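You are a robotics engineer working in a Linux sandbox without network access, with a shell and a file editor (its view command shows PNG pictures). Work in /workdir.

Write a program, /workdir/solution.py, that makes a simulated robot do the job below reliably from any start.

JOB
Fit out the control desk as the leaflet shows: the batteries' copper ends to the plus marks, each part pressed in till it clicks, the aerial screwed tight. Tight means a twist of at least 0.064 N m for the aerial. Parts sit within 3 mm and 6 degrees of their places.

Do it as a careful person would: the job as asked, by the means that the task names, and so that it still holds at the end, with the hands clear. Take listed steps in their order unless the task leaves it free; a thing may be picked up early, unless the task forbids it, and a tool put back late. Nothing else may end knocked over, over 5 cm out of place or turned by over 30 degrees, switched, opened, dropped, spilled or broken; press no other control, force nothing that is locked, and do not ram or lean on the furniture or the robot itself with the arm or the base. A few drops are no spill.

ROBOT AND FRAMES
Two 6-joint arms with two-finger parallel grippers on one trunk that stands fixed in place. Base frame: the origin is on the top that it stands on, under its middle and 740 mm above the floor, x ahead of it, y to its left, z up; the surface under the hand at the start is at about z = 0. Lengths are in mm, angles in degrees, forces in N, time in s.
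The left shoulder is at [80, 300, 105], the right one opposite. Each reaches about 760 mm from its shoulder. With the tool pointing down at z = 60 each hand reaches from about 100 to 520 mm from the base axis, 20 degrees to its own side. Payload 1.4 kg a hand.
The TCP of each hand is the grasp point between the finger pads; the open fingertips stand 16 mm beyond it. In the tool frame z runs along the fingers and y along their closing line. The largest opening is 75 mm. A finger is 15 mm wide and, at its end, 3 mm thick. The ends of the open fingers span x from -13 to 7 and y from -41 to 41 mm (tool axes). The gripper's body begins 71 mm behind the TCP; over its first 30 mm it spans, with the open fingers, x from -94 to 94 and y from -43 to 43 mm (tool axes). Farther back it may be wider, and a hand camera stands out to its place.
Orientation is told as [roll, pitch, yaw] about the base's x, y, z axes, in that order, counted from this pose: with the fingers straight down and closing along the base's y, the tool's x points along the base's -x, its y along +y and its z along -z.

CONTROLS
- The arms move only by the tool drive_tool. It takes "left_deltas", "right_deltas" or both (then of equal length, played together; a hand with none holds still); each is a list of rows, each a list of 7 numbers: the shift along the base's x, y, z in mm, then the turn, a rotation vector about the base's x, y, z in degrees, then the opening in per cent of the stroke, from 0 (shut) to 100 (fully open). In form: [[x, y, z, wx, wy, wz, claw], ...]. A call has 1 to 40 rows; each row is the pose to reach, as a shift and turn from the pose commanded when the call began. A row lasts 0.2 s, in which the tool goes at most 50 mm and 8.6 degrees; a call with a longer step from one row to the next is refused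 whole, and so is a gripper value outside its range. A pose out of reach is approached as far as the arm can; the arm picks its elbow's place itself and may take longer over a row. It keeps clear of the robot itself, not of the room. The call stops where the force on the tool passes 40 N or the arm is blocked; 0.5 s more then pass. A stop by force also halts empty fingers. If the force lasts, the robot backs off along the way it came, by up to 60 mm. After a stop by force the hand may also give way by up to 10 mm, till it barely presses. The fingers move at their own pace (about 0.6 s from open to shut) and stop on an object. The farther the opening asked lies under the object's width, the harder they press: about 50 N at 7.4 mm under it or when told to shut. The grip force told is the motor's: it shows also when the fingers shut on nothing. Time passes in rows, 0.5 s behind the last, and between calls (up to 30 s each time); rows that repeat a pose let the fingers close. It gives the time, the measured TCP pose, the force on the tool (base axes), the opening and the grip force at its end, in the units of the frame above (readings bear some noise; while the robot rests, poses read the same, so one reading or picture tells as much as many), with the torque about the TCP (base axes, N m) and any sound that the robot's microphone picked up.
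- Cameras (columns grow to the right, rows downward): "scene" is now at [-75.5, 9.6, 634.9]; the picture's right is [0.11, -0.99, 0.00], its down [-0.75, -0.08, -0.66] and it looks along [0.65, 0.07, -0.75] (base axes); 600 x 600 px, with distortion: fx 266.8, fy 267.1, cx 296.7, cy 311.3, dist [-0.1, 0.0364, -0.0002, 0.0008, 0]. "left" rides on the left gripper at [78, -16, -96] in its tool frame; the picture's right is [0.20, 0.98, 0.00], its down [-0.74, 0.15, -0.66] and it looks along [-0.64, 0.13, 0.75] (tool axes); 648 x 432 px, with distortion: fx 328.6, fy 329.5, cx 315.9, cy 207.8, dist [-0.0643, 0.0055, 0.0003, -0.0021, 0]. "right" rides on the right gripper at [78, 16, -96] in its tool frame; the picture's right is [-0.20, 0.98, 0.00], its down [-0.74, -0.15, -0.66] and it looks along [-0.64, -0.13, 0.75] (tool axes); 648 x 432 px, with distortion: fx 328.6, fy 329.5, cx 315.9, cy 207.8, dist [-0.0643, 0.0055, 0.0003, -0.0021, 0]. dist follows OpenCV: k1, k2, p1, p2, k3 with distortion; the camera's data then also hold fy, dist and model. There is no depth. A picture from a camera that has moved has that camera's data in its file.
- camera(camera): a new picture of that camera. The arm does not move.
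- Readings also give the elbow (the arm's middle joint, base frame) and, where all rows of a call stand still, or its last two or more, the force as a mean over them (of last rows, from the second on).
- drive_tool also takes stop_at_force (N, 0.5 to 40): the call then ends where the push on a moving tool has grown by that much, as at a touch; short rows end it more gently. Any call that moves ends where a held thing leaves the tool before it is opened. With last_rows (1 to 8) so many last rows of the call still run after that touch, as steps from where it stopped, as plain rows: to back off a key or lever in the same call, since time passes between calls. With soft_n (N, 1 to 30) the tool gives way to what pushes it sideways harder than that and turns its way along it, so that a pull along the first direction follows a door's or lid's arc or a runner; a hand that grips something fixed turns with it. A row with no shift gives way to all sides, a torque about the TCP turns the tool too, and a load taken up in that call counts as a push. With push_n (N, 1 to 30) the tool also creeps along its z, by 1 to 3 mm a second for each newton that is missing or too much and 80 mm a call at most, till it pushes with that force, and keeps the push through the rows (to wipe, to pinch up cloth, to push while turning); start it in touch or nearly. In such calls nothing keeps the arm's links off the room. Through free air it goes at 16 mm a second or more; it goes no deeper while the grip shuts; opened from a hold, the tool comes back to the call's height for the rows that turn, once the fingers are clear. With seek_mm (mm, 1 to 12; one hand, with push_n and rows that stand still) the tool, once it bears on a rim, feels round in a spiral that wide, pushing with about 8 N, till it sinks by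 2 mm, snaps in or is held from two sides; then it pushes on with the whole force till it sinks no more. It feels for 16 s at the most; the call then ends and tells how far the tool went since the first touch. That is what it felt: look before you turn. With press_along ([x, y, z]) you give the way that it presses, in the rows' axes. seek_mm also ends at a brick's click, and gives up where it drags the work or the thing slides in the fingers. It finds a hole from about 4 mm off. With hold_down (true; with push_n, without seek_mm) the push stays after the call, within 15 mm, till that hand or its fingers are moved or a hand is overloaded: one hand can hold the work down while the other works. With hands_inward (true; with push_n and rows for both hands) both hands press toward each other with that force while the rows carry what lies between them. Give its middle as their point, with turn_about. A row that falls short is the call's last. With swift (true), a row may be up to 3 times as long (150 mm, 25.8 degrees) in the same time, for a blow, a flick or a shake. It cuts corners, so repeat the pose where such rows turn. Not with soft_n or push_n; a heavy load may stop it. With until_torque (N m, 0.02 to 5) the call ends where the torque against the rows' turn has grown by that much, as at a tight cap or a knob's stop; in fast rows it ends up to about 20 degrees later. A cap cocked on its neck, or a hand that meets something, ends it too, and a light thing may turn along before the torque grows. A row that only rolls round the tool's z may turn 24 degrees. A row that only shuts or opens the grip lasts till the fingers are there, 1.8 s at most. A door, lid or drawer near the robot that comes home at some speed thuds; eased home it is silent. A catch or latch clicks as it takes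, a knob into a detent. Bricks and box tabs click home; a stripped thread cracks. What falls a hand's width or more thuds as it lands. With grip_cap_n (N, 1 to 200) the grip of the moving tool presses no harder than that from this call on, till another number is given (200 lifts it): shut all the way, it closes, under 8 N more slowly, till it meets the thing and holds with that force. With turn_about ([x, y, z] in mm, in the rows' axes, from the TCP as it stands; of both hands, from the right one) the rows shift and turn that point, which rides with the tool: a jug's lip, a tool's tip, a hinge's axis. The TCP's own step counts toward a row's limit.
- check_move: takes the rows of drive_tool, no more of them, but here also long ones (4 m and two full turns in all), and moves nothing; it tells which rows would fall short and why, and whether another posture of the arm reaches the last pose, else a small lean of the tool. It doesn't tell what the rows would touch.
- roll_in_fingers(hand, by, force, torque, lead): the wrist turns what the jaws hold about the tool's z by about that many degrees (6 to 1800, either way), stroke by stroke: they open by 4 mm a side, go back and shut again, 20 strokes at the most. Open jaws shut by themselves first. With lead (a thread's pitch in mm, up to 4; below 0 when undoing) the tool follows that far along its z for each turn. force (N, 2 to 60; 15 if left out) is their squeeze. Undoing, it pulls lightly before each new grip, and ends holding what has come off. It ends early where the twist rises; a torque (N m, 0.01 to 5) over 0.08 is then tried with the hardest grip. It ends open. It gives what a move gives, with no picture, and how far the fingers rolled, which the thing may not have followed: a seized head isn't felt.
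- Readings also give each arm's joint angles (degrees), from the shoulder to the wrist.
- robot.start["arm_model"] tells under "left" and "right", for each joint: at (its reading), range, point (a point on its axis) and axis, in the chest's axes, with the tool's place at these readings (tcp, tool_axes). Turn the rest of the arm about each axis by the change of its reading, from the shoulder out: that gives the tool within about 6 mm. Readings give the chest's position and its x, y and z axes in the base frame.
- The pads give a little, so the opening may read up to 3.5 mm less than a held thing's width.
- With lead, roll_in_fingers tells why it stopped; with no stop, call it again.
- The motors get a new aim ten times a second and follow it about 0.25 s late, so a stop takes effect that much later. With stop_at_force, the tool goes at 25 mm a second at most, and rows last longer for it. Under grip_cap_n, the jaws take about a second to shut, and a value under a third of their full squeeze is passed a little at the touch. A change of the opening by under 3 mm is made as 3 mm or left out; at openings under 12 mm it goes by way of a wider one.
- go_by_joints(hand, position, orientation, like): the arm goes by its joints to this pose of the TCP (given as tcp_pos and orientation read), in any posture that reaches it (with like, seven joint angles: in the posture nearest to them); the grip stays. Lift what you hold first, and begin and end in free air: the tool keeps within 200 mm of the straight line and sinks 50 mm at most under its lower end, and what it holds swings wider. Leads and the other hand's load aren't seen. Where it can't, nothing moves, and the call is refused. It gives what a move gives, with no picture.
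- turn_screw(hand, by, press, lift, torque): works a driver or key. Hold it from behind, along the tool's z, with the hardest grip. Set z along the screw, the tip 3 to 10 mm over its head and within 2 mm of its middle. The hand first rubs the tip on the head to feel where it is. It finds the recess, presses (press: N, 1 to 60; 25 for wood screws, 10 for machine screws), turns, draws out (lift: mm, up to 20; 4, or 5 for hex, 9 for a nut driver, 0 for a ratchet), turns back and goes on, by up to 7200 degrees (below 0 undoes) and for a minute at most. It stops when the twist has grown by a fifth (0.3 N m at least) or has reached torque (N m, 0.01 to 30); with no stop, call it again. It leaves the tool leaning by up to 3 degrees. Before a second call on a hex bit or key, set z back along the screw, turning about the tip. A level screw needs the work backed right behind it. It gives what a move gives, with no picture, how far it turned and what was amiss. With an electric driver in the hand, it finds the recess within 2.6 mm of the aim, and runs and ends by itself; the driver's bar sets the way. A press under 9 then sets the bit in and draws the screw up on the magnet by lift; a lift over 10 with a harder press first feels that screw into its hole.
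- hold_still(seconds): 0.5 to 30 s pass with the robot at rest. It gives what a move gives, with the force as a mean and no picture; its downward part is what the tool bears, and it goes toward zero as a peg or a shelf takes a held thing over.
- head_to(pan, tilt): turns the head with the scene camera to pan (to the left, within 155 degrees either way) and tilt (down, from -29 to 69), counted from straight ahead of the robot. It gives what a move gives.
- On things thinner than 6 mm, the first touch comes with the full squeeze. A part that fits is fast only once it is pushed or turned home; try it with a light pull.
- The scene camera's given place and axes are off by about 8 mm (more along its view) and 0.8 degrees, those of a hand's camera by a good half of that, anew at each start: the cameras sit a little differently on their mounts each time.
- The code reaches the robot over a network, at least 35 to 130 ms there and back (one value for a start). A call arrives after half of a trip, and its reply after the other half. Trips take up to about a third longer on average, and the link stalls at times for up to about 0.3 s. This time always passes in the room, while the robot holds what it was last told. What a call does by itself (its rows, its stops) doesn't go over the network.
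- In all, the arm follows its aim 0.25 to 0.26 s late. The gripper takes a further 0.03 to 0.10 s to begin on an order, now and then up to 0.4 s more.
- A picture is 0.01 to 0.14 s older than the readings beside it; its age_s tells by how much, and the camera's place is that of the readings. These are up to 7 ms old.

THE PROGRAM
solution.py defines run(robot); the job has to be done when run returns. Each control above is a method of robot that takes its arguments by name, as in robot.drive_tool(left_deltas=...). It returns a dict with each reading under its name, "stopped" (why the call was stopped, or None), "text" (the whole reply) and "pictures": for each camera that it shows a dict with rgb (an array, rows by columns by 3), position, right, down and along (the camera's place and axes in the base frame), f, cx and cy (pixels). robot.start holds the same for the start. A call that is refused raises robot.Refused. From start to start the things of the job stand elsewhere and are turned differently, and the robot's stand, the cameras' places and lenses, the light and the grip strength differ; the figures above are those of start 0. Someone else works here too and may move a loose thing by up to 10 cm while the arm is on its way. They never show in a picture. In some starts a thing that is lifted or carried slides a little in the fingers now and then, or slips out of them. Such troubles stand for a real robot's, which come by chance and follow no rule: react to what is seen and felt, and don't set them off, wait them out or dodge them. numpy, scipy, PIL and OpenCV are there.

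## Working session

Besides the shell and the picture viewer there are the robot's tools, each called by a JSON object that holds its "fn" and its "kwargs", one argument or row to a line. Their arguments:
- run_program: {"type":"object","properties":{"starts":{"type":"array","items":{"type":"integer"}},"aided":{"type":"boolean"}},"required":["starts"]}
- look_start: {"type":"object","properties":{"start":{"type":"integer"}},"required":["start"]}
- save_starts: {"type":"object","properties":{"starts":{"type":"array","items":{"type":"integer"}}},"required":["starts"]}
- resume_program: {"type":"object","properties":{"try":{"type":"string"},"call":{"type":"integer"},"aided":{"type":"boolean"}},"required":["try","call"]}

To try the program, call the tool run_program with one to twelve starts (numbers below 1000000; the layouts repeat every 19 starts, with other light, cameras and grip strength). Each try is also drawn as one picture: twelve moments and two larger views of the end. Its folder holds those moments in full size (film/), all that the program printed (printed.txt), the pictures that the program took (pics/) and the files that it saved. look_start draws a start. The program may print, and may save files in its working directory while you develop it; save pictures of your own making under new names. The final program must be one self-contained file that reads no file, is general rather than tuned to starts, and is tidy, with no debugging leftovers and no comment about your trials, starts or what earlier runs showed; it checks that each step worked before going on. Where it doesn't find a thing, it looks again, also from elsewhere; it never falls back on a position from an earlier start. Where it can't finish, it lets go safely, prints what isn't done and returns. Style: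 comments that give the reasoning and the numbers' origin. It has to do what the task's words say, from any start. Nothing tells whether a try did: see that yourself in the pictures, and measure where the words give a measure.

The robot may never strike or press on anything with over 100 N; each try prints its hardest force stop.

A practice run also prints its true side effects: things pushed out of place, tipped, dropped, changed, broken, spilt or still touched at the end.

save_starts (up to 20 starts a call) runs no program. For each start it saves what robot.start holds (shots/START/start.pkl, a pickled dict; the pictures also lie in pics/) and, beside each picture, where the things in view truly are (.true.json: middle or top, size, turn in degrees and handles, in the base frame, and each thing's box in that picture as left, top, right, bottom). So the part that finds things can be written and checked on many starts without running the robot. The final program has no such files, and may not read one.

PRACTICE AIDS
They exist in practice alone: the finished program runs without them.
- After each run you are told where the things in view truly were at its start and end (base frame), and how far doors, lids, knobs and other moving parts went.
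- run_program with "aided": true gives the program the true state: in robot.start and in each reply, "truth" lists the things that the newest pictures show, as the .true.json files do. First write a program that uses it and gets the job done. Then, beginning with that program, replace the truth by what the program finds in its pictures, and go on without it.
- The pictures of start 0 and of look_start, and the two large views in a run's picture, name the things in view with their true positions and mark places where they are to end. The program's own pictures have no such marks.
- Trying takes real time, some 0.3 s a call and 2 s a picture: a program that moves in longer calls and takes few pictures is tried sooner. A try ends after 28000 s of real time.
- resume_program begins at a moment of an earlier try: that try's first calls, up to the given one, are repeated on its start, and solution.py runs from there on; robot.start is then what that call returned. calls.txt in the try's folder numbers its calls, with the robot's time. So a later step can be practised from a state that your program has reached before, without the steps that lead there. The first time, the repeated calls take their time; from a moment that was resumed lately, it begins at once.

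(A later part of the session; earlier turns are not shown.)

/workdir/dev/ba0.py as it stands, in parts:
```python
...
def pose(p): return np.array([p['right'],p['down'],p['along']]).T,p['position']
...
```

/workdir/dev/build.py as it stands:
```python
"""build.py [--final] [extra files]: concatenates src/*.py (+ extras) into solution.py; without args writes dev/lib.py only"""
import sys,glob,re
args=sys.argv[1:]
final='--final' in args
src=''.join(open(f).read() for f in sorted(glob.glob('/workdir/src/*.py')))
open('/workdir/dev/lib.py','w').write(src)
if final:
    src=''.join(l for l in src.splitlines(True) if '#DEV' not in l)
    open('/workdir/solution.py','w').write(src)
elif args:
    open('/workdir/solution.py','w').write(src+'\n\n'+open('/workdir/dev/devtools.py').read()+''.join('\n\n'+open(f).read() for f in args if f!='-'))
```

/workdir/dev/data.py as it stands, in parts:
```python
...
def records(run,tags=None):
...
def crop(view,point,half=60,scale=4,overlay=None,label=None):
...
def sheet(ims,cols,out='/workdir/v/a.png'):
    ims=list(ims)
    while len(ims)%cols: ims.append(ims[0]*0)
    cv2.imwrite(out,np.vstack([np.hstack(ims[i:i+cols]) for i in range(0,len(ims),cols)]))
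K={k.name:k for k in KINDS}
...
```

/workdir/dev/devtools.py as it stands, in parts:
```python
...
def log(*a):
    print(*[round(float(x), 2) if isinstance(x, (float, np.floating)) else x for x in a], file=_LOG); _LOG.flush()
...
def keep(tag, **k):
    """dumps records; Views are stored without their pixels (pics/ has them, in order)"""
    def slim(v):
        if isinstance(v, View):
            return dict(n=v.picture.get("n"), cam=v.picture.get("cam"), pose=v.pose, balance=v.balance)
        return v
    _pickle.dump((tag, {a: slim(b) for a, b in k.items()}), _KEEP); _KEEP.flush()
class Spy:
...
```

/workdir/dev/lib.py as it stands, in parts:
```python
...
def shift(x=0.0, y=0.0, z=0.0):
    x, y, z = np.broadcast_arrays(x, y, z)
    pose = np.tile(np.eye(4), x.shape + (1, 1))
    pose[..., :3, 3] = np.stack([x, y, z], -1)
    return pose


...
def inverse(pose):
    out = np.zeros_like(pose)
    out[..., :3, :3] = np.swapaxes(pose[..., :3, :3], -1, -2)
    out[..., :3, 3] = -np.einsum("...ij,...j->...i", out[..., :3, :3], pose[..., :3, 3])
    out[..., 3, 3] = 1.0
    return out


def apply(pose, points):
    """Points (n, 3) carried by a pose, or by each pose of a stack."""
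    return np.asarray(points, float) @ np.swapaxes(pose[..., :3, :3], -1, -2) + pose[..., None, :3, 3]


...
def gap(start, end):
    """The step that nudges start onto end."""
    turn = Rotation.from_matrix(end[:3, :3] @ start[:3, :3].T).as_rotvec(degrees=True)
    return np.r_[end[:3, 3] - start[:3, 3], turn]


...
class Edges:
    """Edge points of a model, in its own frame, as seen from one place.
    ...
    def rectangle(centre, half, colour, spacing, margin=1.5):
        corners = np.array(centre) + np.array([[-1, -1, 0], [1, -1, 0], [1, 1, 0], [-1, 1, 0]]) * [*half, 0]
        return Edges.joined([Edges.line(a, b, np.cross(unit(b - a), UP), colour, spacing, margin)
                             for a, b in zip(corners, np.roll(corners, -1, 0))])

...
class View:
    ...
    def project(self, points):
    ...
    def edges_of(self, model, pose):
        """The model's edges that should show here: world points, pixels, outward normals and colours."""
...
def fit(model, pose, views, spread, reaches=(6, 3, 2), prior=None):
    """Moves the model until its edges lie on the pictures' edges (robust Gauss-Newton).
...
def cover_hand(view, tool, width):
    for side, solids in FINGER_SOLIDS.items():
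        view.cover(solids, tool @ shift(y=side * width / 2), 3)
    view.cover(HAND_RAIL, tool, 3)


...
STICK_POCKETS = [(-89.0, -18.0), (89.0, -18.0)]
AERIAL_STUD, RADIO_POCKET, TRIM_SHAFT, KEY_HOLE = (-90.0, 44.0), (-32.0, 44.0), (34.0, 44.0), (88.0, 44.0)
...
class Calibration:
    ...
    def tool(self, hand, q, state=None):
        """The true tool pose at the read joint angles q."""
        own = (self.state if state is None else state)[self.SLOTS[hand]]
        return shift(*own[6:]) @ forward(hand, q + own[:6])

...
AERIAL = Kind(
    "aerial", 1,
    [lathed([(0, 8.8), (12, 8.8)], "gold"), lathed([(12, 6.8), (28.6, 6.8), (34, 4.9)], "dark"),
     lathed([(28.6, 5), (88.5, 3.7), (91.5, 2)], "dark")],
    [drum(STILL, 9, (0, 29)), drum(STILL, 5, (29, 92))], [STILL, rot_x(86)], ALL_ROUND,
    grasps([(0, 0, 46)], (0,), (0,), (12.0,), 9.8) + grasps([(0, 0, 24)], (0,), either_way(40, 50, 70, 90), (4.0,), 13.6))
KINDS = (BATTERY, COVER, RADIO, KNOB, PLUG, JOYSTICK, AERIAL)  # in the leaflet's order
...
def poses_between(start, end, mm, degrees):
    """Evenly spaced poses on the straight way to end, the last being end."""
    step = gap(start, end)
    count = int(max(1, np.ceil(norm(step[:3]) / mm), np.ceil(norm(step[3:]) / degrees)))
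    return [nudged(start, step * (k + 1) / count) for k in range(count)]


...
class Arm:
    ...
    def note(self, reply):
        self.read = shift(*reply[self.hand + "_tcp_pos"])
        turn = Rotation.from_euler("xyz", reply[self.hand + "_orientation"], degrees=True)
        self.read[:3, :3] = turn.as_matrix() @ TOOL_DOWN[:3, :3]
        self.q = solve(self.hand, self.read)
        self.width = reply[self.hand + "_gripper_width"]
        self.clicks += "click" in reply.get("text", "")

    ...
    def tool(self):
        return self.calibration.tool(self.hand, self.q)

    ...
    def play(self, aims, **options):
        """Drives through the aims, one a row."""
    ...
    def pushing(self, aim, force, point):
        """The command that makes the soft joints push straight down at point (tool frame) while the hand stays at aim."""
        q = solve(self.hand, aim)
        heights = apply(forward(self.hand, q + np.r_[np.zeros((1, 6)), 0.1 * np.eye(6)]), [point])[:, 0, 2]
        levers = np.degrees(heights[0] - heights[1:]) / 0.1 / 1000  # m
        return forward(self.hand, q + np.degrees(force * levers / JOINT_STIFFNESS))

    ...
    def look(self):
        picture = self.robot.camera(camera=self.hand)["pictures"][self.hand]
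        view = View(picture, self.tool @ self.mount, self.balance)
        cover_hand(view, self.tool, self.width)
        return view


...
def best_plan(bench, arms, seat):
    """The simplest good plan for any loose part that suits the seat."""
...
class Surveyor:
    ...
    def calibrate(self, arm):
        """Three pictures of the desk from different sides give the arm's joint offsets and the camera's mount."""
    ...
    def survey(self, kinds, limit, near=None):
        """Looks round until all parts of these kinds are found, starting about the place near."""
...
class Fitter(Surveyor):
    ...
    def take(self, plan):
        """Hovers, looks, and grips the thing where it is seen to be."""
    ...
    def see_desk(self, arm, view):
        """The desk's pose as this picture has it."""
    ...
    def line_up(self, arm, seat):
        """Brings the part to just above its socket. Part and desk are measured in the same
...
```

```bash
cd /workdir && sed -n '262,530p' runs/011_start2/dev.txt | grep -v "pic " | cut -c1-200 | grep -v -E "^  #[0-9]+ drive . [0-9]+r .* (75.0|74\.[0-9])$"
```

```text
PLAN battery cover [ 389.8 -222.    18.1] right 3 20.62 False
  #167 drive l 13r [150.7  27.2 334.4  61.  -37.  -60.3 100. ] t 313.0 [282.7 404.1 410.2] [ -0.5 -60.3  25.8] [-1.6 -0.1 -3.8] 75.0 !! stops so far: 1
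  #168 drive r 11r [  90.8  187.1 -330.7    6.7   33.3   24.8  100. ] t 316.0 [ 375.1 -217.2   80.4] [ -0.3 -26.2   0.7] [2.9 1.3 1.3] 75.0 !! stops so far: 1
   hover battery cover [ 389.5 -222.5   18.6] moved 0.72 0.64 cost 3.69 score 0.76
  #170 drive r 1r [ 0.1 -0.3  0.6 -0.   0.4 -0.5 28. ] t 317.5 [ 373.9 -216.7   78.9] [ -0.3 -25.6   0.4] [-0.2 -0.3 -0.2] 20.8 !! stops so far: 1
  #171 drive r 2r [  8.6  -0.4 -19.2  -0.   -0.   -0.   28. ] t 318.5 [ 383.4 -216.7   62. ] [ -0.3 -25.9   0.2] [0.5 0.3 2.7] 20.8 !! stops so far: 1
  #172 drive r 2r [ 3.2 -0.5 -7.6 -0.1 -0.   0.  28. ] t 319.4 [ 386.4 -217.1   54. ] [ -0.4 -25.9   0.2] [-1.  -0.2  0.7] 20.8 !! stops so far: 1
  #173 drive r 2r [ 3.3 -0.6 -7.3 -0.1 -0.   0.1 28. ] t 320.4 [ 388.9 -216.4   45.5] [ -0.7 -25.8   0.8] [-3.5 -3.7 -1.8] 20.8 !! stops so far: 1
  #174 drive r 2r [ 3.7 -1.4 -6.7 -0.  -0.1 -0.2 28. ] t 321.4 [ 392.6 -218.7   38.9] [ -0.9 -25.7   0.7] [0.8 0.3 1.1] 20.8 !! stops so far: 1
    ease miss [ 0.3  0.5  0.2  0.2 -0.2 -0.1]
  #175 drive r 1r [0. 0. 0. 0. 0. 0. 0.] t 322.4 [ 393.1 -218.2   39.1] [ -0.9 -25.8   0.7] [-0.5  0.1  2.4] 13.0 !! stops so far: 1
  #176 drive r 5r [-0.6  1.8 34.6 -0.   0.2  0.2  0. ] t 323.9 [ 390.6 -218.1   67.1] [ -1.1 -24.9   1. ] [-0.1 -0.2 -1.7] 13.0 !! stops so far: 1
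   load [-0.4 -0.   0.6 -0.2  0.   0. ] share 0.78 165.84 score 0.71 w 13.0
  #178 drive r 10r [-101.7  313.    33.4    2.9    0.9  -17.1    0. ] t 326.9 [289.5  95.2 105.3] [  2.  -23.8 -17.4] [-3.3 -9.3 -3.3] 13.0 !! stops so far: 1
   load [ 0.1  0.1  0.2  1.4 -0.3 -0.6] share 0.81 168.98 score 0.35 w 13.0
   desk [-1.1 -0.4  0.3 -0.6  0.2 -0.1] 0.95 56.07
  #180 drive r 2r [ 0.2 -0.6 -7.   0.4 -0.4 -0.1  0. ] t 328.1 [289.4  94.8  93.5] [  2.  -23.9 -17.6] [3.5 5.2 1.7] 13.0 !! stops so far: 1
  #181 drive r 1r [ 0.5 -0.7 -3.6  0.7 -0.5 -0.1  0. ] t 328.9 [290.1  94.6  90.9] [  3.  -24.2 -18.1] [1.8 3.5 0.9] 13.0 !! stops so far: 1
    ease miss [-0.1 -0.5  0.5  0.1 -0.   0. ]
   load [ 0.1  0.  -0.1  0.   0.1  0.1] share 0.83 174.22 score 0.39 w 13.0
   desk [-0.7  0.1  1.2 -0.   0.1  0.1] 0.9 82.13
  #183 drive r 1r [ 0.1 -0.1 -1.9  0.2 -0.1  0.1  0. ] t 329.8 [290.3  94.   89.1] [  3.  -24.2 -18.1] [1.3 4.1 1.2] 13.0 !! stops so far: 1
  #184 drive r 1r [ 0.1  0.2 -2.   0.4 -0.1  0.2  0. ] t 330.5 [289.4  95.   87.4] [  3.8 -24.4 -18.3] [4.  8.7 1.3] 13.0 !! stops so far: 1
  #185 drive r 1r [ 0.8 -0.6 -2.2  0.1  0.1  0.1  0. ] t 331.3 [291.2  94.2  84.7] [  3.7 -24.3 -18.4] [-1.1  1.7  0.8] 13.0 !! stops so far: 1
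    ease miss [-0.7 -0.   0.4  0.1  0.1  0.3]
  #186 drive r 5r [ -5.2  -5.4 -18.2  -1.8   1.7   0.2   0. ] t 332.9 [290.6  93.8  78.3] [  3.8 -24.2 -18. ] [1.9 5.  4.7] 13.0 !! stops so far: 1
   in [ 0.1 -0.4  1.3  0.1 -0.   0.2]
  #187 drive r 4r [-10.8 -11.5 -19.7  -3.5   3.5   0.2   0. ] t 334.3 [289.2  93.4  75.8] [  3.9 -23.9 -18. ] [1.3 4.9 7.7] 13.0 !! stops so far: 1
   push 12 [-1.4 -0.8 -1.2  0.2  0.2  0.2] 0
  #188 drive r 4r [-11.3 -12.4 -18.1  -3.5   3.5   0.1   0. ] t 335.6 [287.9  92.8  74.5] [  3.7 -23.7 -17.8] [ 1.5  4.3 13.1] 13.0 !! stops so far: 1
   push 20 [-2.9 -1.4 -2.5  0.1  0.5  0.3] 0
  #189 drive r 4r [-11.7 -13.1 -16.3  -3.5   3.5   0.    0. ] t 337.1 [286.2  91.7  71.8] [  3.4 -23.5 -17.5] [ 2.5  5.9 19.7] 13.0 !! stops so far: 1
   push 28 [-4.7 -2.6 -5.1 -0.1  0.8  0.5] 0
  #190 drive r 4r [-12.  -13.7 -14.6  -3.5   3.5  -0.1   0. ] t 338.5 [285.6  91.2  70.2] [  3.5 -23.3 -17.4] [ 2.8  2.9 21.6] 13.0 !! stops so far: 1
   push 36 [-5.4 -3.1 -6.7  0.1  0.9  0.6] 0
  #191 drive r 4r [ 53.7  58.6  84.6  16.7 -16.6  -0.5   0. ] t 340.1 [291.6  94.4  77.1] [  4.  -24.1 -18.2] [3.6 7.6 0.5] 13.0 !! heard: snap stops so far: 1
   eased [1.1 0.2 0.1 0.3 0.  0. ]
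  #192 drive r 1r [ 0.  0.  0.  0.  0.  0. 28.] t 341.6 [292.1  95.8  79.3] [  4.6 -24.3 -18.4] [ 0.5  0.5 -0.7] 21.1 !! stops so far: 1
  #193 drive r 4r [-17.5   2.1  20.5  -0.9   1.7   0.2  28. ] t 342.9 [278.8  97.8 106.1] [  4.1 -23.9 -18.3] [-1.2 -2.5 -1.1] 21.1 !! stops so far: 1
   desk [-2.2  0.7  0.9 -0.1  0.1  0.2] 0.52 126.39
   seated [   0.7    0.3   -0.6    0.3   -0.7 -179.9] 0.82
PLAN radio module [ 286.7 -174.7   23.8] right 1 18.82 False
  #195 drive r 8r [  -3.3 -272.   -18.5   -3.7    3.6   33.4  100. ] t 345.8 [ 275.8 -173.7   88.2] [ -0.4 -20.2  16.7] [2.8 2.2 1.8] 75.0 !! stops so far: 1
   hover radio module [ 285.5 -173.9   23.9] moved 1.3 0.63 cost 2.78 score 0.88
  #197 drive r 1r [-0.6  0.9  0.1 -0.2  0.6 -0.1 68.3] t 347.4 [ 274.4 -173.    88. ] [ -0.1 -19.8  16.6] [-0.1 -0.5 -0.5] 51.1 !! stops so far: 1
  #198 drive r 2r [  6.3   1.7 -20.   -0.   -0.   -0.   68.3] t 348.3 [ 281.5 -171.1   70.2] [  0.  -20.   16.4] [-0.4  0.9  1.7] 51.1 !! stops so far: 1
  #199 drive r 2r [ 1.9  0.4 -7.5 -0.   0.   0.1 68.3] t 349.3 [ 282.7 -170.6   62.7] [  0.  -19.9  16.3] [0.8 0.8 1.8] 51.1 !! stops so far: 1
  #200 drive r 2r [ 2.4  0.4 -7.4  0.  -0.   0.2 68.3] t 350.3 [ 285.2 -169.8   55.7] [ -0.1 -20.1  16.5] [1.2 1.4 2.9] 51.1 !! stops so far: 1
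  #201 drive r 2r [ 2.   0.1 -7.8  0.   0.1  0.1 68.3] t 351.2 [ 287.3 -170.    48.2] [ -0.2 -20.1  16.7] [-0.6  0.6  0.7] 51.1 !! stops so far: 1
    ease miss [-0.1  0.2 -0.4  0.1  0.2 -0.1]
  #202 drive r 1r [0. 0. 0. 0. 0. 0. 0.] t 352.7 [ 287.1 -169.6   48.1] [  0.2 -19.9  17. ] [0.6 0.1 3. ] 42.2 !! stops so far: 1
  #203 drive r 6r [ 0.4  1.  35.2  0.1 -0.   0.2  0. ] t 354.5 [ 285.7 -169.5   77.8] [  0.1 -19.3  17. ] [-1.3 -1.2 -2.2] 42.2 !! stops so far: 1
   load [ 0.7  0.3  0.  -0.   1.5 -0.2] share 1.0 68.8 score 1.0 w 42.2
  #205 drive r 10r [ -2.2 327.5  34.3   1.   -2.3  56.4   0. ] t 357.5 [283.9 158.9 115.2] [ -0.9 -21.9  73.5] [4.3 7.3 1.6] 42.2 !! stops so far: 1
   load [ 0.1 -0.  -0.1  0.   0.4 -0.1] share 0.99 68.04 score 0.99 w 42.2
   desk [-0.5  1.7  2.2  0.3 -0.2  0.2] 0.99 94.63
  #207 drive r 2r [-0.1  0.1 -6.2  0.5 -0.1  0.2  0. ] t 358.6 [283.7 157.6 105.1] [ -0.6 -21.6  73.6] [2.4 5.7 2.2] 42.2 !! stops so far: 1
  #208 drive r 1r [-0.   1.1 -3.4  1.  -0.4  0.2  0. ] t 359.4 [284.4 159.  100.9] [ -0.6 -22.8  73.7] [4.6 9.9 2.4] 42.2 !! stops so far: 1
    ease miss [-0.6  0.2  2.   0.1 -0.2  0.1]
   load [ 0.5  0.2 -0.4 -0.6  0.8 -0.4] share 0.98 67.35 score 0.98 w 42.2
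   desk [ 0.5  0.5  2.6  0.3  0.1 -0.1] 0.94 74.18
  #210 drive r 1r [ 0.2 -0.2 -1.6  0.2 -0.2 -0.3  0. ] t 360.2 [284.2 158.6  99.5] [ -0.7 -23.   73.8] [2.6 2.8 0.5] 42.2 !! stops so far: 1
  #211 drive r 1r [ 0.5 -0.1 -1.7  0.3 -0.2 -0.5  0. ] t 361.0 [284.4 159.1  97.9] [ -0.7 -23.4  73.4] [0.6 1.7 1.4] 42.2 !! stops so far: 1
  #212 drive r 1r [ 0.6 -0.6 -1.6  0.2 -0.2 -0.4  0. ] t 361.8 [284.4 158.4  96.3] [ -0.9 -23.9  73.3] [1.  1.9 1.2] 42.2 !! stops so far: 1
    ease miss [ 0.7 -0.  -0.1 -0.2  0.  -0.3]
  #213 drive r 8r [ -4.7  -9.8 -30.   -3.1   1.5  -0.    0. ] t 364.0 [284.2 156.7  87.1] [ -1.  -24.3  73.2] [-2.6 -5.2  0.4] 42.2 !! stops so far: 1
   in [-0.8 -1.5  6.9  0.6 -0.2  0.1]
  #214 drive r 4r [-10.  -20.7 -25.4  -6.2   3.   -0.1   0. ] t 365.4 [282.9 156.3  83. ] [ -0.9 -23.7  73.5] [-0.4  0.7  7.2] 42.2 !! stops so far: 1
   push 12 [-2.4 -2.3  2.8  0.1  0.   0.5] 0
  #215 drive r 4r [-10.6 -22.  -22.1  -6.2   3.   -0.1   0. ] t 366.7 [281.6 154.9  81. ] [ -0.9 -23.7  73.7] [ 3.2  6.  14.9] 42.2 !! stops so far: 1
   push 20 [-3.7 -3.8  0.8  0.1  0.   0.7] 0
  #216 drive r 4r [-11.1 -23.  -18.7  -6.2   3.   -0.    0. ] t 368.2 [280.  153.4  77.3] [ -0.8 -23.2  73.8] [ 0.1  3.7 16.4] 42.2 !! stops so far: 1
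   push 28 [-5.5 -5.6 -2.8 -0.4  0.3  0.8] 0
  #217 drive r 4r [-11.4 -23.5 -15.3  -6.2   2.9  -0.    0. ] t 369.5 [279.1 153.   75.5] [ -0.6 -22.9  73.9] [ 2.1  4.8 21.8] 42.2 !! stops so far: 1
   push 36 [-6.6 -6.2 -4.6 -0.6  0.5  1. ] 0
  #218 drive r 4r [ 50.  103.7 102.7  29.3 -14.    0.3   0. ] t 370.9 [284.7 157.3  85.8] [ -1.  -23.8  73.4] [-4.6 -8.5 -3.9] 42.2 !! stops so far: 1
   eased [-0.5 -1.2  5.6  0.1 -0.1  0.3]
  #219 drive r 1r [ 0.   0.   0.   0.   0.   0.  66.9] t 371.9 [287.2 162.   90.8] [ -1.2 -25.5  73.4] [-0.7 -1.4  0. ] 50.2 !! stops so far: 1
  #220 drive r 4r [ -7.3 -17.8  24.1  -2.4   1.2   0.3  66.9] t 373.2 [280.9 146.2 112.8] [ -0.8 -23.4  73.3] [2.6 7.7 2.2] 50.2 !! stops so far: 1
   desk [ 0.6  0.   1.6  0.3 -0.  -0.1] 0.75 100.33
   seated [-0.2 -0.6  7.   1.   0.2  0.3] 0.95
PLAN trim knob [ 216.2 -100.5   19. ] left 0 6.03 False
  #222 drive r 21r [   2.9 -549.1  292.2   17.5  -36.9  -94.1   66.9] t 378.4 [ 285.2 -402.6  408.1] [ -0.1 -59.9 -24.6] [ 0.4 -2.2  5.1] 50.2 !! stops so far: 1
  #223 drive l 19r [ -67.3 -509.8 -332.2  -32.8   51.6   11.2  100. ] t 383.0 [ 216.  -106.7   79.8] [-1.3  0.5 38. ] [ 2.9 -5.7  0.8] 75.0 !! stops so far: 1
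   hover trim knob [217.4 -99.8  24. ] moved 5.26 2.02 cost 4.81 score 0.81
  #225 drive l 1r [ 1.1  0.9  5.1 -0.3 -0.   2.  42.1] t 384.5 [ 217.3 -105.3   79.1] [-0.8  0.5 39.9] [-0.4  0.7 -0.4] 31.3 !! stops so far: 1
  #226 drive l 2r [ -0.   -0.3 -21.   -0.    0.   -0.   42.1] t 385.5 [ 215.5 -105.2   61.6] [-0.9  0.5 39.7] [ 0.9 -1.7  2.8] 31.3 !! stops so far: 1
  #227 drive l 2r [ 0.6 -0.  -7.7 -0.2  0.1  0.1 42.1] t 386.5 [ 217.4 -104.2   52.9] [-1.2  0.6 40.2] [ 1.6 -4.2  0.6] 31.3 !! stops so far: 1
  #228 drive l 2r [-0.3 -0.7 -7.  -0.2  0.2 -0.2 42.1] t 387.4 [ 216.1 -105.2   47.4] [-1.4  1.  39.9] [-2.3  4.3 -1. ] 31.3 !! stops so far: 1
  #229 drive l 2r [ 1.  -0.1 -8.6 -0.   0.2  0.1 42.1] t 388.4 [ 217.9 -105.4   41.3] [-1.6  1.1 40.1] [-1.3  2.3  0.7] 31.3 !! stops so far: 1
    ease miss [-0.6  0.1 -2.9  0.2  0.2 -0.1]
  #230 drive l 1r [0. 0. 0. 0. 0. 0. 0.] t 389.4 [ 217.6 -105.1   40.8] [-1.4  1.2 40.1] [-0.4 -0.9 -0.3] 24.2 !! stops so far: 1
  #231 drive l 6r [-1.1  0.9 36.8  0.3 -0.5 -0.   0. ] t 391.1 [ 217.  -103.9   71. ] [-0.9  0.9 40. ] [-1.6  2.1 -2.9] 24.2 !! stops so far: 1
   load [-1.5 -0.1  0.6  0.2  0.   0.1] share 1.0 28.0 score 0.98 w 24.2
  #233 drive l 21r [ 128.3  224.7   67.5    1.1   -4.4 -165.1    0. ] t 396.4 [345.6 118.3 141.2] [   1.2   -0.9 -125. ] [-1.7  2.  -1.7] 24.2 !! stops so far: 1
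  #234 drive l 3r [ 10.1   7.4 -29.6   0.3  -0.3 -15.7   0. ] t 397.5 [355.  127.1 111.4] [   0.9   -0.6 -140.4] [ 1.9 -1.5  3. ] 24.2 !! stops so far: 1
   load [-0.1 -0.  -0.   0.2 -0.2  0. ] share 0.88 24.52 score 0.86 w 24.2
   desk [ 0.3 -0.   0.3 -0.1  0.2 -0. ] 0.99 208.98
  #236 drive l 2r [ 0.7  0.  -7.3 -0.  -0.4 -0.2  0. ] t 398.7 [355.7 127.4 105.8] [   1.5   -0.5 -140.9] [ 0.5 -1.1  1.1] 24.2 !! stops so far: 1
  #237 drive l 2r [ 0.7 -0.1 -8.4  0.2 -0.4  0.   0. ] t 399.6 [356.7 126.5  98.5] [   1.9   -0.2 -140.9] [ 0.8 -0.3  0.4] 24.2 !! stops so far: 1
    ease miss [-0.3  0.7 -1.6  0.4  0.1  0.1]
   load [-0.1 -0.   0.2  0.1 -0.1 -0. ] share 1.0 28.0 score 0.98 w 24.2
   desk [-0.  -0.7  0.1 -0.1  0.1 -0. ] 0.97 188.79
  #239 drive l 1r [-0.2  0.  -2.9  0.1 -0.   0.   0. ] t 400.6 [356.3 127.2  96.3] [   1.9   -0.2 -140.9] [ 0.3 -0.6  0.2] 24.2 !! stops so far: 1
  #240 drive l 1r [-0.1 -0.5 -3.4  0.2 -0.   0.1  0. ] t 401.3 [356.8 126.8  93.3] [   1.8    0.3 -140.9] [0.2 0.  0.3] 24.2 !! stops so far: 1
  #241 drive l 1r [-0.6 -0.2 -3.3 -0.   0.2  0.1  0. ] t 402.5 [355.3 127.3  87.5] [   1.3    0.  -140.8] [ 1.3 -1.1  0.6] 24.2 !! stops so far: 1
    ease miss [ 0.8 -0.8  2.3 -0.2 -0.3  0. ]
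  #242 drive l 6r [ -6.6   1.6 -19.4   0.3   2.    0.    0. ] t 404.2 [355.  126.1  76.2] [   1.3   -0.3 -140.7] [ 0.4 -1.5  7.2] 24.2 !! stops so far: 1
   in [-1.3 -0.3  0.5  0.1  0.5  0.1]
  #243 drive l 4r [-13.7   3.5 -14.4   0.6   3.9   0.1   0. ] t 405.6 [353.3 125.8  75.5] [   1.6   -0.4 -140.8] [ 0.7 -1.  10.8] 24.2 !! stops so far: 1
   push 12 [-3.  -0.7 -0.3 -0.2  0.4 -0. ] 0
  #244 drive l 4r [-14.3   3.9 -13.2   0.6   3.9   0.2   0. ] t 407.0 [352.6 126.2  73.8] [   1.9   -0.6 -141. ] [ 2.1 -2.2 14.9] 24.2 !! heard: snap stops so far: 1
   push 20 [-3.7 -0.5 -2.  -0.6  0.4 -0.2] 0
  #245 drive l 4r [-14.8   4.2 -12.    0.6   3.9   0.3   0. ] t 408.4 [350.8 126.8  71.4] [   1.5   -1.  -141.2] [ 1.  -0.5 21.1] 24.2 !! stops so far: 1
   push 28 [-5.8  0.2 -4.3 -0.5  0.9 -0.4] 0
  #246 drive l 4r [-15.2   4.5 -10.8   0.7   3.9   0.5   0. ] t 409.8 [349.5 126.2  68.1] [   1.6   -1.2 -141.4] [ 4.3 -1.3 26.1] 24.2 !! stops so far: 1
   push 36 [-7.1 -0.5 -7.6 -0.7  1.  -0.6] 0
  #247 drive l 4r [ 67.7 -18.4  61.9  -3.  -18.7  -1.2   0. ] t 411.3 [355.7 126.5  76. ] [   1.8    0.  -141.2] [ 2.  -0.9 -0.6] 24.2 !! stops so far: 1
   eased [-0.4  0.   0.2 -0.1 -0.  -0.4]
  #248 drive l 1r [ 0.   0.   0.   0.   0.   0.  42.9] t 412.2 [356.9 125.2  77.4] [   2.1    0.  -141.2] [-0.5  0.5 -1.1] 32.2 !! stops so far: 1
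  #249 drive l 4r [-4.3  1.2 30.5 -0.6  1.2 -0.5 42.9] t 413.6 [354.2 127.5 107.5] [   1.7   -0.5 -141.2] [-0.6  0.6 -0.9] 32.2 !! stops so far: 1
   desk [-0.3 -0.2  0.6 -0.2  0.2  0.1] 0.97 190.43
   seated [-0.   0.3  0.8 -0.8  1.1 90. ] 0.98
PLAN arming plug [ 239.2 -147.1   23.5] right 11 109.94 True
  #251 drive l 22r [-71.7 277.4 299.4 -72.6 -42.5 144.4  42.9] t 422.9 [283.7 405.3 409.8] [  0.4 -60.3  24.8] [ 0.7 -1.1 -2.8] 32.2 !! stops so far: 1
  #252 drive r 15r [ -24.9  231.5 -337.8   13.6   67.2   82.6  100. ] t 426.7 [ 260.9 -173.3   71.9] [28.2 -1.8 50.3] [3.5 0.8 0.7] 75.0 !! stops so far: 1
SETBACK there is no room to take the arming plug that way
NO PLAN arming plug
  #254 drive r 4r [ 16.9  28.3  90.4 -18.7 -22.2  -5.1 100. ] t 429.1 [ 276.1 -143.6  159.5] [-0.2 -2.3 46.4] [-3.8 -3.3 -3.1] 75.0 !! stops so far: 1
  #256 drive r 12r [   8.  -259.8  247.4   11.9  -59.7  -64.9  100. ] t 432.5 [ 284.4 -403.9  404.9] [ -0.6 -59.1 -24.4] [-0.4  0.9 -2.6] 75.0 !! stops so far: 1
  #257 drive l 9r [  -7.6 -113.5 -248.7  -33.8   49.    15.3   42.9] t 435.1 [276.9 291.9 163. ] [-1.4 -1.7 42.4] [0.3 0.7 1. ] 32.2 !! stops so far: 1
  #259 drive l 21r [ -25.3 -132.4   -4.4   24.1    3.8 -161.3   42.9] t 440.9 [250.3 159.4 157.4] [  10.6   11.3 -119.2] [ 0.6 -3.9  2. ] 32.2 !! stops so far: 1
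  #260 drive l 8r [-50.3 -86.    4.9  13.9  -4.1 -59.6  42.9] t 443.1 [199.5  73.3 161.3] [  0.4  21.  177.9] [ 0.  -1.9  2.4] 32.2 !! stops so far: 1
  #262 drive l 12r [149.  286.6  -0.4 -17.3  17.4  88.3  42.9] t 446.6 [349.9 360.4 161.8] [  1.7  -0.6 -92.7] [ 0.2 -0.8  0.6] 32.2 !! stops so far: 1
PLAN joystick module [307.  -88.9  21.6] right 8 130.22 True
  #264 drive l 17r [-65.8  45.3 248.6 -40.3 -57.8 104.5  42.9] t 451.2 [283.7 405.3 408.4] [  0.5 -60.2  24.3] [-2.3  0.9 -6.4] 32.2 !! stops so far: 1
  #265 drive r 14r [   4.   336.6 -337.2   10.2   15.9   -4.2  100. ] t 454.8 [286.8 -66.5  72.3] [  2.7 -40.6 -31.1] [-1.8 -4.9 -0.7] 75.0 !! stops so far: 1
    doubt arming plug [ 233.1 -146.2   18.3] 0.36 0.58
    found arming plug [ 236.6 -141.7   19.7] up [ 0.  1. -0.] 0.64 ['arming plug']
   hover joystick module [308.4 -87.6  24.1] moved 3.12 0.61 cost 6.9 score 0.94
  #267 drive r 1r [ 1.   1.1  2.4  0.  -0.2  0.6 52.3] t 456.4 [287.9 -66.3  72.8] [  2.5 -40.9 -30.7] [-0.9 -0.9  0. ] 39.1 !! stops so far: 1
  #268 drive r 2r [ 12.2  -6.8 -15.8  -0.1  -0.1  -0.   52.3] t 457.4 [301.  -71.7  60.8] [  3.  -41.2 -30.9] [-1.1  0.2  1.6] 39.1 !! stops so far: 1
  #269 drive r 2r [ 4.9 -3.1 -8.2 -0.1  0.2  0.  52.3] t 458.4 [306.1 -75.   51.8] [  3.  -41.3 -30.9] [-0.1  0.9  1. ] 39.1 !! stops so far: 1
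  #270 drive r 2r [ 4.7 -2.9 -7.6 -0.1  0.4  0.1 52.3] t 459.3 [310.7 -78.3  43.8] [  2.1 -41.2 -30.4] [1.8 2.1 1.2] 39.1 !! stops so far: 1
  #271 drive r 2r [ 4.9 -2.8 -7.7  0.2  0.3  0.2 52.3] t 460.3 [315.9 -80.7  37.4] [  2.3 -41.3 -30.5] [-0.2 -0.5  1.2] 39.1 !! stops so far: 1
    ease miss [-0.3 -0.3 -1.1  0.2  0.5  0.2]
  #272 drive r 1r [0. 0. 0. 0. 0. 0. 0.] t 461.3 [315.7 -80.3  37. ] [  2.3 -40.8 -30.2] [-0.6 -0.4  1. ] 30.1 !! stops so far: 1
  #273 drive r 6r [-0.9  1.2 41.2  0.1 -1.1 -0.2  0. ] t 463.2 [314.  -79.7  73.3] [  2.2 -40.9 -30.1] [ 2.7  4.2 -0.2] 30.1 !! stops so far: 1
   load [ 1.7  0.4 -1.3  0.5  0.9  0.2] share 0.87 50.19 score 0.87 w 30.1
  #275 drive r 14r [-107.9   61.4    4.1   -1.3   -3.8   90.4    0. ] t 467.2 [207.3 -20.1  77.1] [ -0.4 -43.9  61.2] [0.1 1.7 0.9] 30.1 !! stops so far: 1
   load [-0.  -0.3  0.  -0.2 -0.   0.6] share 0.87 50.49 score 0.87 w 30.1
  #277 drive r 4r [ -0.    0.5 -25.   -0.3  -0.5   0.3   0. ] t 468.7 [206.1 -19.6  55. ] [ -0.7 -44.1  62.1] [1.8 1.5 2. ] 30.1 !! stops so far: 1
  #278 drive r 6r [  0.1   0.2 -15.   -0.    0.   -0.    0. ] t 470.5 [206.8 -18.7  41.8] [ -0.7 -44.2  62. ] [0.1 0.  2.6] 30.1 !! stops so far: 1
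   down [-0.7  0.   0.7  0.6  0.1 -0.6]
  #279 drive r 1r [0.  0.  3.8 0.  0.  0.  0. ] t 471.3 [206.4 -18.4  42.1] [ -0.7 -44.2  62.2] [-1.  -2.3 -1.7] 30.1 !! stops so far: 1
  #280 drive r 1r [ 0.   0.   0.   0.   0.   0.  53.5] t 472.2 [206.7 -18.8  42.2] [ -0.7 -44.1  62.6] [-0.1  0.7 -1.3] 40.3 !! stops so far: 1
  #281 drive r 6r [-15.8 -26.5  35.8   0.7   0.2  -0.4  53.5] t 474.0 [190.6 -45.1  76.6] [ -0.6 -44.6  62.2] [ 1.5  1.1 -3.5] 40.3 !! stops so far: 1
  #282 drive r 1r [  0.   0.   0.   0.   0.   0. 100.] t 475.0 [191.2 -45.1  76.9] [ -0.3 -44.7  61.9] [-0.3  0.3  1.5] 75.0 !! stops so far: 1
  #284 drive r 6r [ 83.8 -99.4  87.5 -33.7  24.3 -14.9 100. ] t 477.4 [ 274.  -144.5  166.6] [-0.4 -3.5 46.3] [-4.2 -1.6 -2.8] 75.0 !! stops so far: 1
  #286 drive r 12r [   8.  -259.8  247.4   11.9  -59.7  -64.9  100. ] t 481.0 [ 281.7 -404.2  411.9] [  0.3 -60.2 -25.3] [-0.4  2.4 -4. ] 75.0 !! stops so far: 1
  #287 drive l 9r [  -7.6 -113.5 -248.7  -33.8   49.    15.3   42.9] t 483.6 [277.3 291.3 162.6] [-1.7 -1.7 42.6] [0.6 0.9 1.7] 32.2 !! stops so far: 1
  #289 drive l 12r [  2.3  -1.7  -0.4   1.6  -0.6 -90.   42.9] t 487.5 [278.5 291.1 160.6] [  0.7  -1.7 -47.4] [ 1.4  0.2 -0.5] 32.2 !! stops so far: 1
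    found joystick module [441.  298.9  20.7] up [ 0.   0.9 -0.3] 0.42 []
  #291 drive l 7r [140.7 140.   -0.2  22.1   8.1 -44.1  42.9] t 490.0 [415.9 428.4 160.7] [  0.2  20.9 -92.4] [-4.7 -0.4 -1.6] 32.2 !! stops so far: 1
PLAN joystick module [204.7 -30.   24.6] right 8 122.28 True
  #293 drive l 19r [-135.4  -24.8  249.3  -53.   -78.9   93.8   42.9] t 495.1 [282.8 405.  407.1] [  0.9 -60.1  24.5] [-0.9  1.7  1.3] 32.2 !! stops so far: 1
  #294 drive r 15r [ -89.   360.6 -335.8   -6.2   17.6   85.1  100. ] t 498.9 [196.1 -42.   79.8] [  0.1 -43.7  60.1] [1.1 3.5 2. ] 75.0 !! stops so far: 1
   hover joystick module [203.8 -29.8  24.6] moved 1.06 0.33 cost 6.07 score 0.94
  #296 drive r 1r [-2.5 -1.3 -5.1 -1.  -0.2  0.9 52.3] t 499.8 [193.4 -43.1  75.8] [ -1.1 -43.2  62.2] [0.  0.7 1.6] 39.1 !! stops so far: 1
  #297 drive r 2r [  6.8  12.  -15.9  -0.   -0.   -0.   52.3] t 500.8 [198.5 -31.4  59.3] [ -1.2 -43.   62.4] [ 0.1 -0.8  0.9] 39.1 !! stops so far: 1
  #298 drive r 2r [ 3.2  4.6 -6.3  0.   0.1 -0.2 52.3] t 501.8 [201.3 -26.9  53.2] [ -1.1 -43.1  62.2] [-0.8  0.1 -0.4] 39.1 !! stops so far: 1
  #299 drive r 2r [ 3.5  4.8 -6.4 -0.   0.1 -0.2 52.3] t 502.7 [204.2 -23.5  45.1] [ -0.8 -42.6  61.9] [-1.  -1.5  0. ] 39.1 !! stops so far: 1
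  #300 drive r 2r [ 3.8  5.6 -5.1  0.2 -0.1 -0.2 52.3] t 503.7 [207.7 -18.   38.8] [ -0.8 -42.9  61.8] [-0.5 -1.3 -0.6] 39.1 !! stops so far: 1
    ease miss [ 0.5  0.6  1.7  0.  -0.  -0.1]
  #301 drive r 1r [0. 0. 0. 0. 0. 0. 0.] t 504.7 [208.2 -17.9  39.4] [ -0.8 -42.9  61.7] [-1.2 -1.7  0.2] 30.1 !! stops so far: 1
  #302 drive r 5r [-3.  -2.2 33.5 -0.3 -0.1  0.6  0. ] t 506.3 [204.8 -21.6  68.8] [ -0.9 -42.3  62.3] [-0.3  0.6 -1.8] 30.1 !! stops so far: 1
   load [ 4.4 -0.6 -0.4  0.4  4.6  0.5] share 0.79 48.15 score 0.79 w 30.1
  #304 drive r 17r [ 176.9 -147.6   -6.5  -90.8   -2.5   46.1    0. ] t 510.8 [ 380.8 -165.5   65.3] [ -1.7  44.2 120. ] [-0.2  2.3 -1. ] 30.1 !! stops so far: 1
   load [ 0.2  0.2 -0.3 -0.1  0.1 -0.1] share 0.77 46.41 score 0.77 w 30.1
  #306 drive r 4r [  0.4   0.3 -25.4   0.1  -0.1  -0.    0. ] t 512.3 [ 381.9 -165.4   41.3] [ -1.7  44.1 119.9] [0.3 0.2 0.6] 30.1 !! stops so far: 1
  #307 drive r 6r [  0.2   0.2 -15.    0.   -0.    0.    0. ] t 514.1 [ 382.7 -164.2   38.8] [ -1.5  44.1 120.3] [0.8 2.4 8.3] 30.1 !! stops so far: 1
   down [-2.6  1.4  6.3  0.3  0.6  0.1]
  #308 drive r 1r [0.  0.  9.2 0.  0.  0.  0. ] t 514.9 [ 382.4 -165.    39.6] [ -1.2  44.2 120.5] [0.3 1.  1.6] 30.1 !! stops so far: 1
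  #309 drive r 1r [ 0.   0.   0.   0.   0.   0.  53.5] t 516.2 [ 385.4 -162.9   40.9] [ -3.   44.3 119.4] [0.  2.  4.5] 40.3 !! stops so far: 1
  #310 drive r 6r [-19.4  28.2  34.1   0.3   1.    0.2  53.5] t 518.0 [ 364.  -139.9   68.5] [ -0.3  44.3 121.4] [-0.9 -1.9 -1.4] 40.3 !! stops so far: 1
  #311 drive r 1r [  0.   0.   0.   0.   0.   0. 100.] t 519.0 [ 364.2 -139.6   68.2] [ -0.3  44.2 121.4] [-0.4 -0.6 -1.5] 75.0 !! stops so far: 1
  #313 drive r 23r [ -82.5 -266.9  339.6   95.3  -84.4  -95.   100. ] t 525.2 [ 282.5 -405.1  407.3] [ -1.6 -59.7 -22.9] [ 0.7  1.3 -1.6] 75.0 !! stops so far: 1
  #314 drive l 8r [  -7.5  -41.8 -249.   -33.5   48.9   15.4   42.9] t 527.5 [278.1 364.  163.4] [-1.1 -2.  42.2] [2.7 2.2 2.8] 32.2 !! stops so far: 1
  #316 drive l 12r [139.2  -2.5   2.1 -26.3  -0.1  88.2  42.9] t 531.1 [413.  360.3 163. ] [ -1.9  22.  131.8] [-1.7 -1.1  0. ] 32.2 !! stops so far: 1
    found joystick module [441.9 297.9  23.5] up [-0.   1.  -0.2] 0.59 ['joystick module']
  #318 drive l 22r [ -87.3  -59.9  -11.8   30.   -29.1 -164.7   42.9] t 536.6 [328.3 301.4 149.9] [ -2.7  -6.4 -37.5] [ 3.3 -1.2  1.4] 32.2 !! stops so far: 1
  #319 drive l 7r [ 20.7 -12.6   9.9   6.4  -1.3 -54.4  42.9] t 538.6 [349.2 287.5 158.7] [  1.2  -1.2 -92.2] [-2.5  1.5 -2.1] 32.2 !! stops so far: 1
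    found joystick module [443.3 297.7  23.7] up [ 0.  1. -0.] 0.89 ['joystick module']
PLAN joystick module [ 382.5 -177.    34.3] right 0 30.06 False
  #321 drive l 17r [-65.2 116.8 248.9 -40.  -57.6 104.7  42.9] t 543.1 [283.1 405.1 407.4] [  0.7 -59.8  24.5] [-0.6 -2.6 -6.7] 32.2 !! stops so far: 1
  #322 drive r 11r [ 104.3  235.3 -322.7   -7.6   59.7   49.3  100. ] t 546.1 [ 385.7 -167.5   89.5] [-3.9 -2.4 32. ] [-0.7 -0.7  0.6] 75.0 !! stops so far: 1
   hover joystick module [ 379.6 -176.8   33. ] moved 2.98 3.39 cost 0.64 score 0.94
  #324 drive r 1r [-0.8 -2.3 -1.5  2.5  2.2 -0.2 52.3] t 547.0 [ 384.8 -171.6   86.6] [-1.3 -1.7 31.8] [-1.1  0.4 -1. ] 39.1 !! stops so far: 1
  #325 drive r 2r [  0.   -0.3 -21.   -0.   -0.   -0.   52.3] t 548.0 [ 385.2 -171.6   67. ] [-1.4 -1.8 31.8] [1.3 1.5 2. ] 39.1 !! stops so far: 1
  #326 drive r 2r [ 0.6 -0.1 -8.6  0.   0.2 -0.1 52.3] t 549.0 [ 385.9 -172.3   58. ] [-1.1 -1.7 31.7] [-1.1  0.2  0.3] 39.1 !! stops so far: 1
  #327 drive r 2r [ 0.6  0.3 -8.3 -0.1  0.1 -0.1 52.3] t 550.0 [ 386.4 -172.6   49.7] [-1.1 -1.6 31.7] [-0.9 -0.6  0.8] 39.1 !! stops so far: 1
  #328 drive r 2r [ 0.7  0.5 -8.5 -0.   0.2 -0.2 52.3] t 550.9 [ 387.3 -172.    41.3] [-1.1 -1.4 31.7] [ 1.1 -0.1  0.5] 39.1 !! stops so far: 1
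    ease miss [-0.2  0.1 -0.   0.  -0.  -0.2]
  #329 drive r 1r [0. 0. 0. 0. 0. 0. 0.] t 551.9 [ 386.7 -171.7   40.6] [-1.  -1.1 31.7] [0.7 0.4 0.3] 30.1 !! stops so far: 1
  #330 drive r 6r [-2.8 -1.2 35.6 -0.  -0.1  0.6  0. ] t 553.7 [ 383.7 -173.6   69.5] [-0.8 -0.4 31.9] [ 0.4 -0.3 -1.6] 30.1 !! stops so far: 1
   load [ 0.5  0.4 -1.4 -0.3 -0.3  0.2] share 0.91 62.91 score 0.91 w 30.1
SETBACK the joystick module can't be fitted as it is held
```

```bash
cd /workdir/dev && cat > t18.py <<'E'
from data import *
run=sys.argv[1];tags=sys.argv[2].split(',')
R=records(run,tags);ims=[]
for t,k in R:
    v=k['view'];kind=K[k['kind']]
    pts,px,nn,cc=v.edges_of(kind.shape,k['pose'])
    ims.append(crop(v,apply(k['pose'],[kind.middle])[0],100,2,[(px,(0,255,0))],f"{t} {v.n} {kind.name}"))
a=int(sys.argv[3]) if len(sys.argv)>3 else 0
sheet(ims[a:a+12],4)
E
python3 t18.py 011_start2 seated,lineup 3
```

```text
(no output)
```

View /workdir/v/a.png

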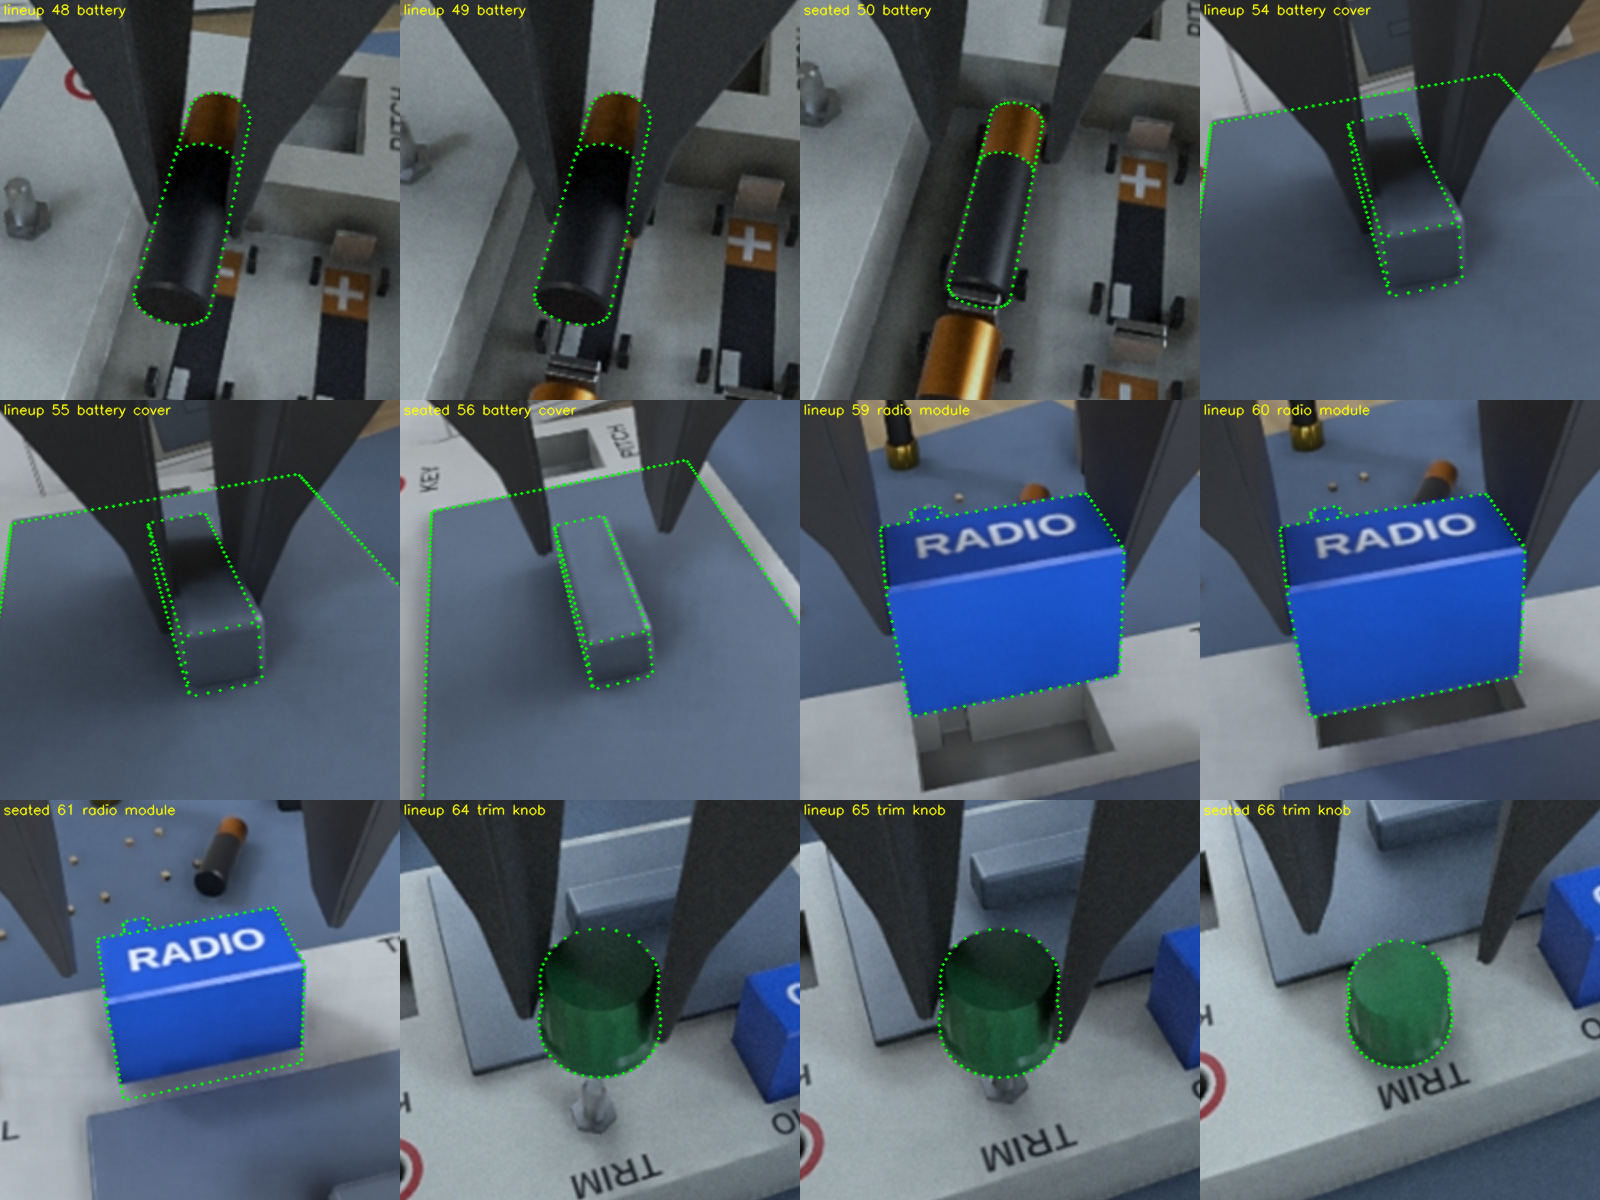

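```bash
cd /workdir/dev && cat > t19.py <<'E'
from data import *
R=records('011_start2',['lineup','seated']);ims=[]
for t,k in R:
    v=k['view']
    if v.n==59:
        for d in (10,12,14):
            e=Edges.rectangle((*RADIO_POCKET,-d),(22,11),'any',3);ims.append(crop(v,apply(k['desk'],[(*RADIO_POCKET,0)])[0],60,4,[(v.project(apply(k['desk'],e.points)),(0,255,0))],f'{d}'))
    if v.n==50:
        for d in (12,14,16):
            e=Edges.rectangle((*STICK_POCKETS[1],-d),(16,16),'any',3);ims.append(crop(v,apply(k['desk'],[(*STICK_POCKETS[1],0)])[0],60,4,[(v.project(apply(k['desk'],e.points)),(0,255,0))],f'{d}'))
sheet(ims,3)
E
python3 t19.py
cat > exp6.py <<'E'
def run(robot):
    robot=Spy(robot);t0=_time.process_time();S=Fitter(robot);b=S.bench
    for arm in S.arms: S.calibrate(arm)
    S.survey(KINDS,4);b.surveyed=True
    seat=b.seats[-1]
    p=best_plan(b,S.arms,seat);arm=p.arm
    log('PLAN',seat.kind.name,p.thing.place,p.arm.hand,p.hold,p.cost,p.stopover is not None)
    S.take(p)
    target=S.line_up(arm,seat)
    point=apply(arm.in_hand,[(0,0,0)])[0]
    height=lambda:(arm.tool@arm.in_hand)[2,3]-target[2,3]
    home=shift(z=-height())@arm.aim
    arm.play([*poses_between(arm.aim,home,2.5,3),arm.pushing(home,3,point)])
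    log('in',gap(target,arm.tool@arm.in_hand),arm.q)
    def see():
        view=arm.look();seen=S.see_desk(arm,view);view.blocked[:]=0;cover_hand(view,arm.tool,arm.width)
        f=fit(AERIAL.shape,seen.pose@shift(*AERIAL_STUD,5),[view],[3,3,4,3,3,3],(8,5,3,2))
        log('  aerial',(inverse(seen.pose)@f.pose)[:3,3],(inverse(seen.pose)@f.pose)[:3,2]*57,f.share)
        keep('seated',view=view,kind='aerial',pose=f.pose,desk=seen.pose)
    see()
    for k in range(6):
        r=robot.roll_in_fingers(hand=arm.hand,by=360,lead=1.0,force=15,torque=0.08);arm.note(r);log(r['text']);arm.load=None
        see()
        if 'twist' in r['text'] or 'tight' in r['text']: break
    print('t',robot.t,'cpu %.0f'%(_time.process_time()-t0),'pics',robot.pics)
E
cd .. && python3 dev/build.py dev/exp6.py
```

```text
(no output)
```

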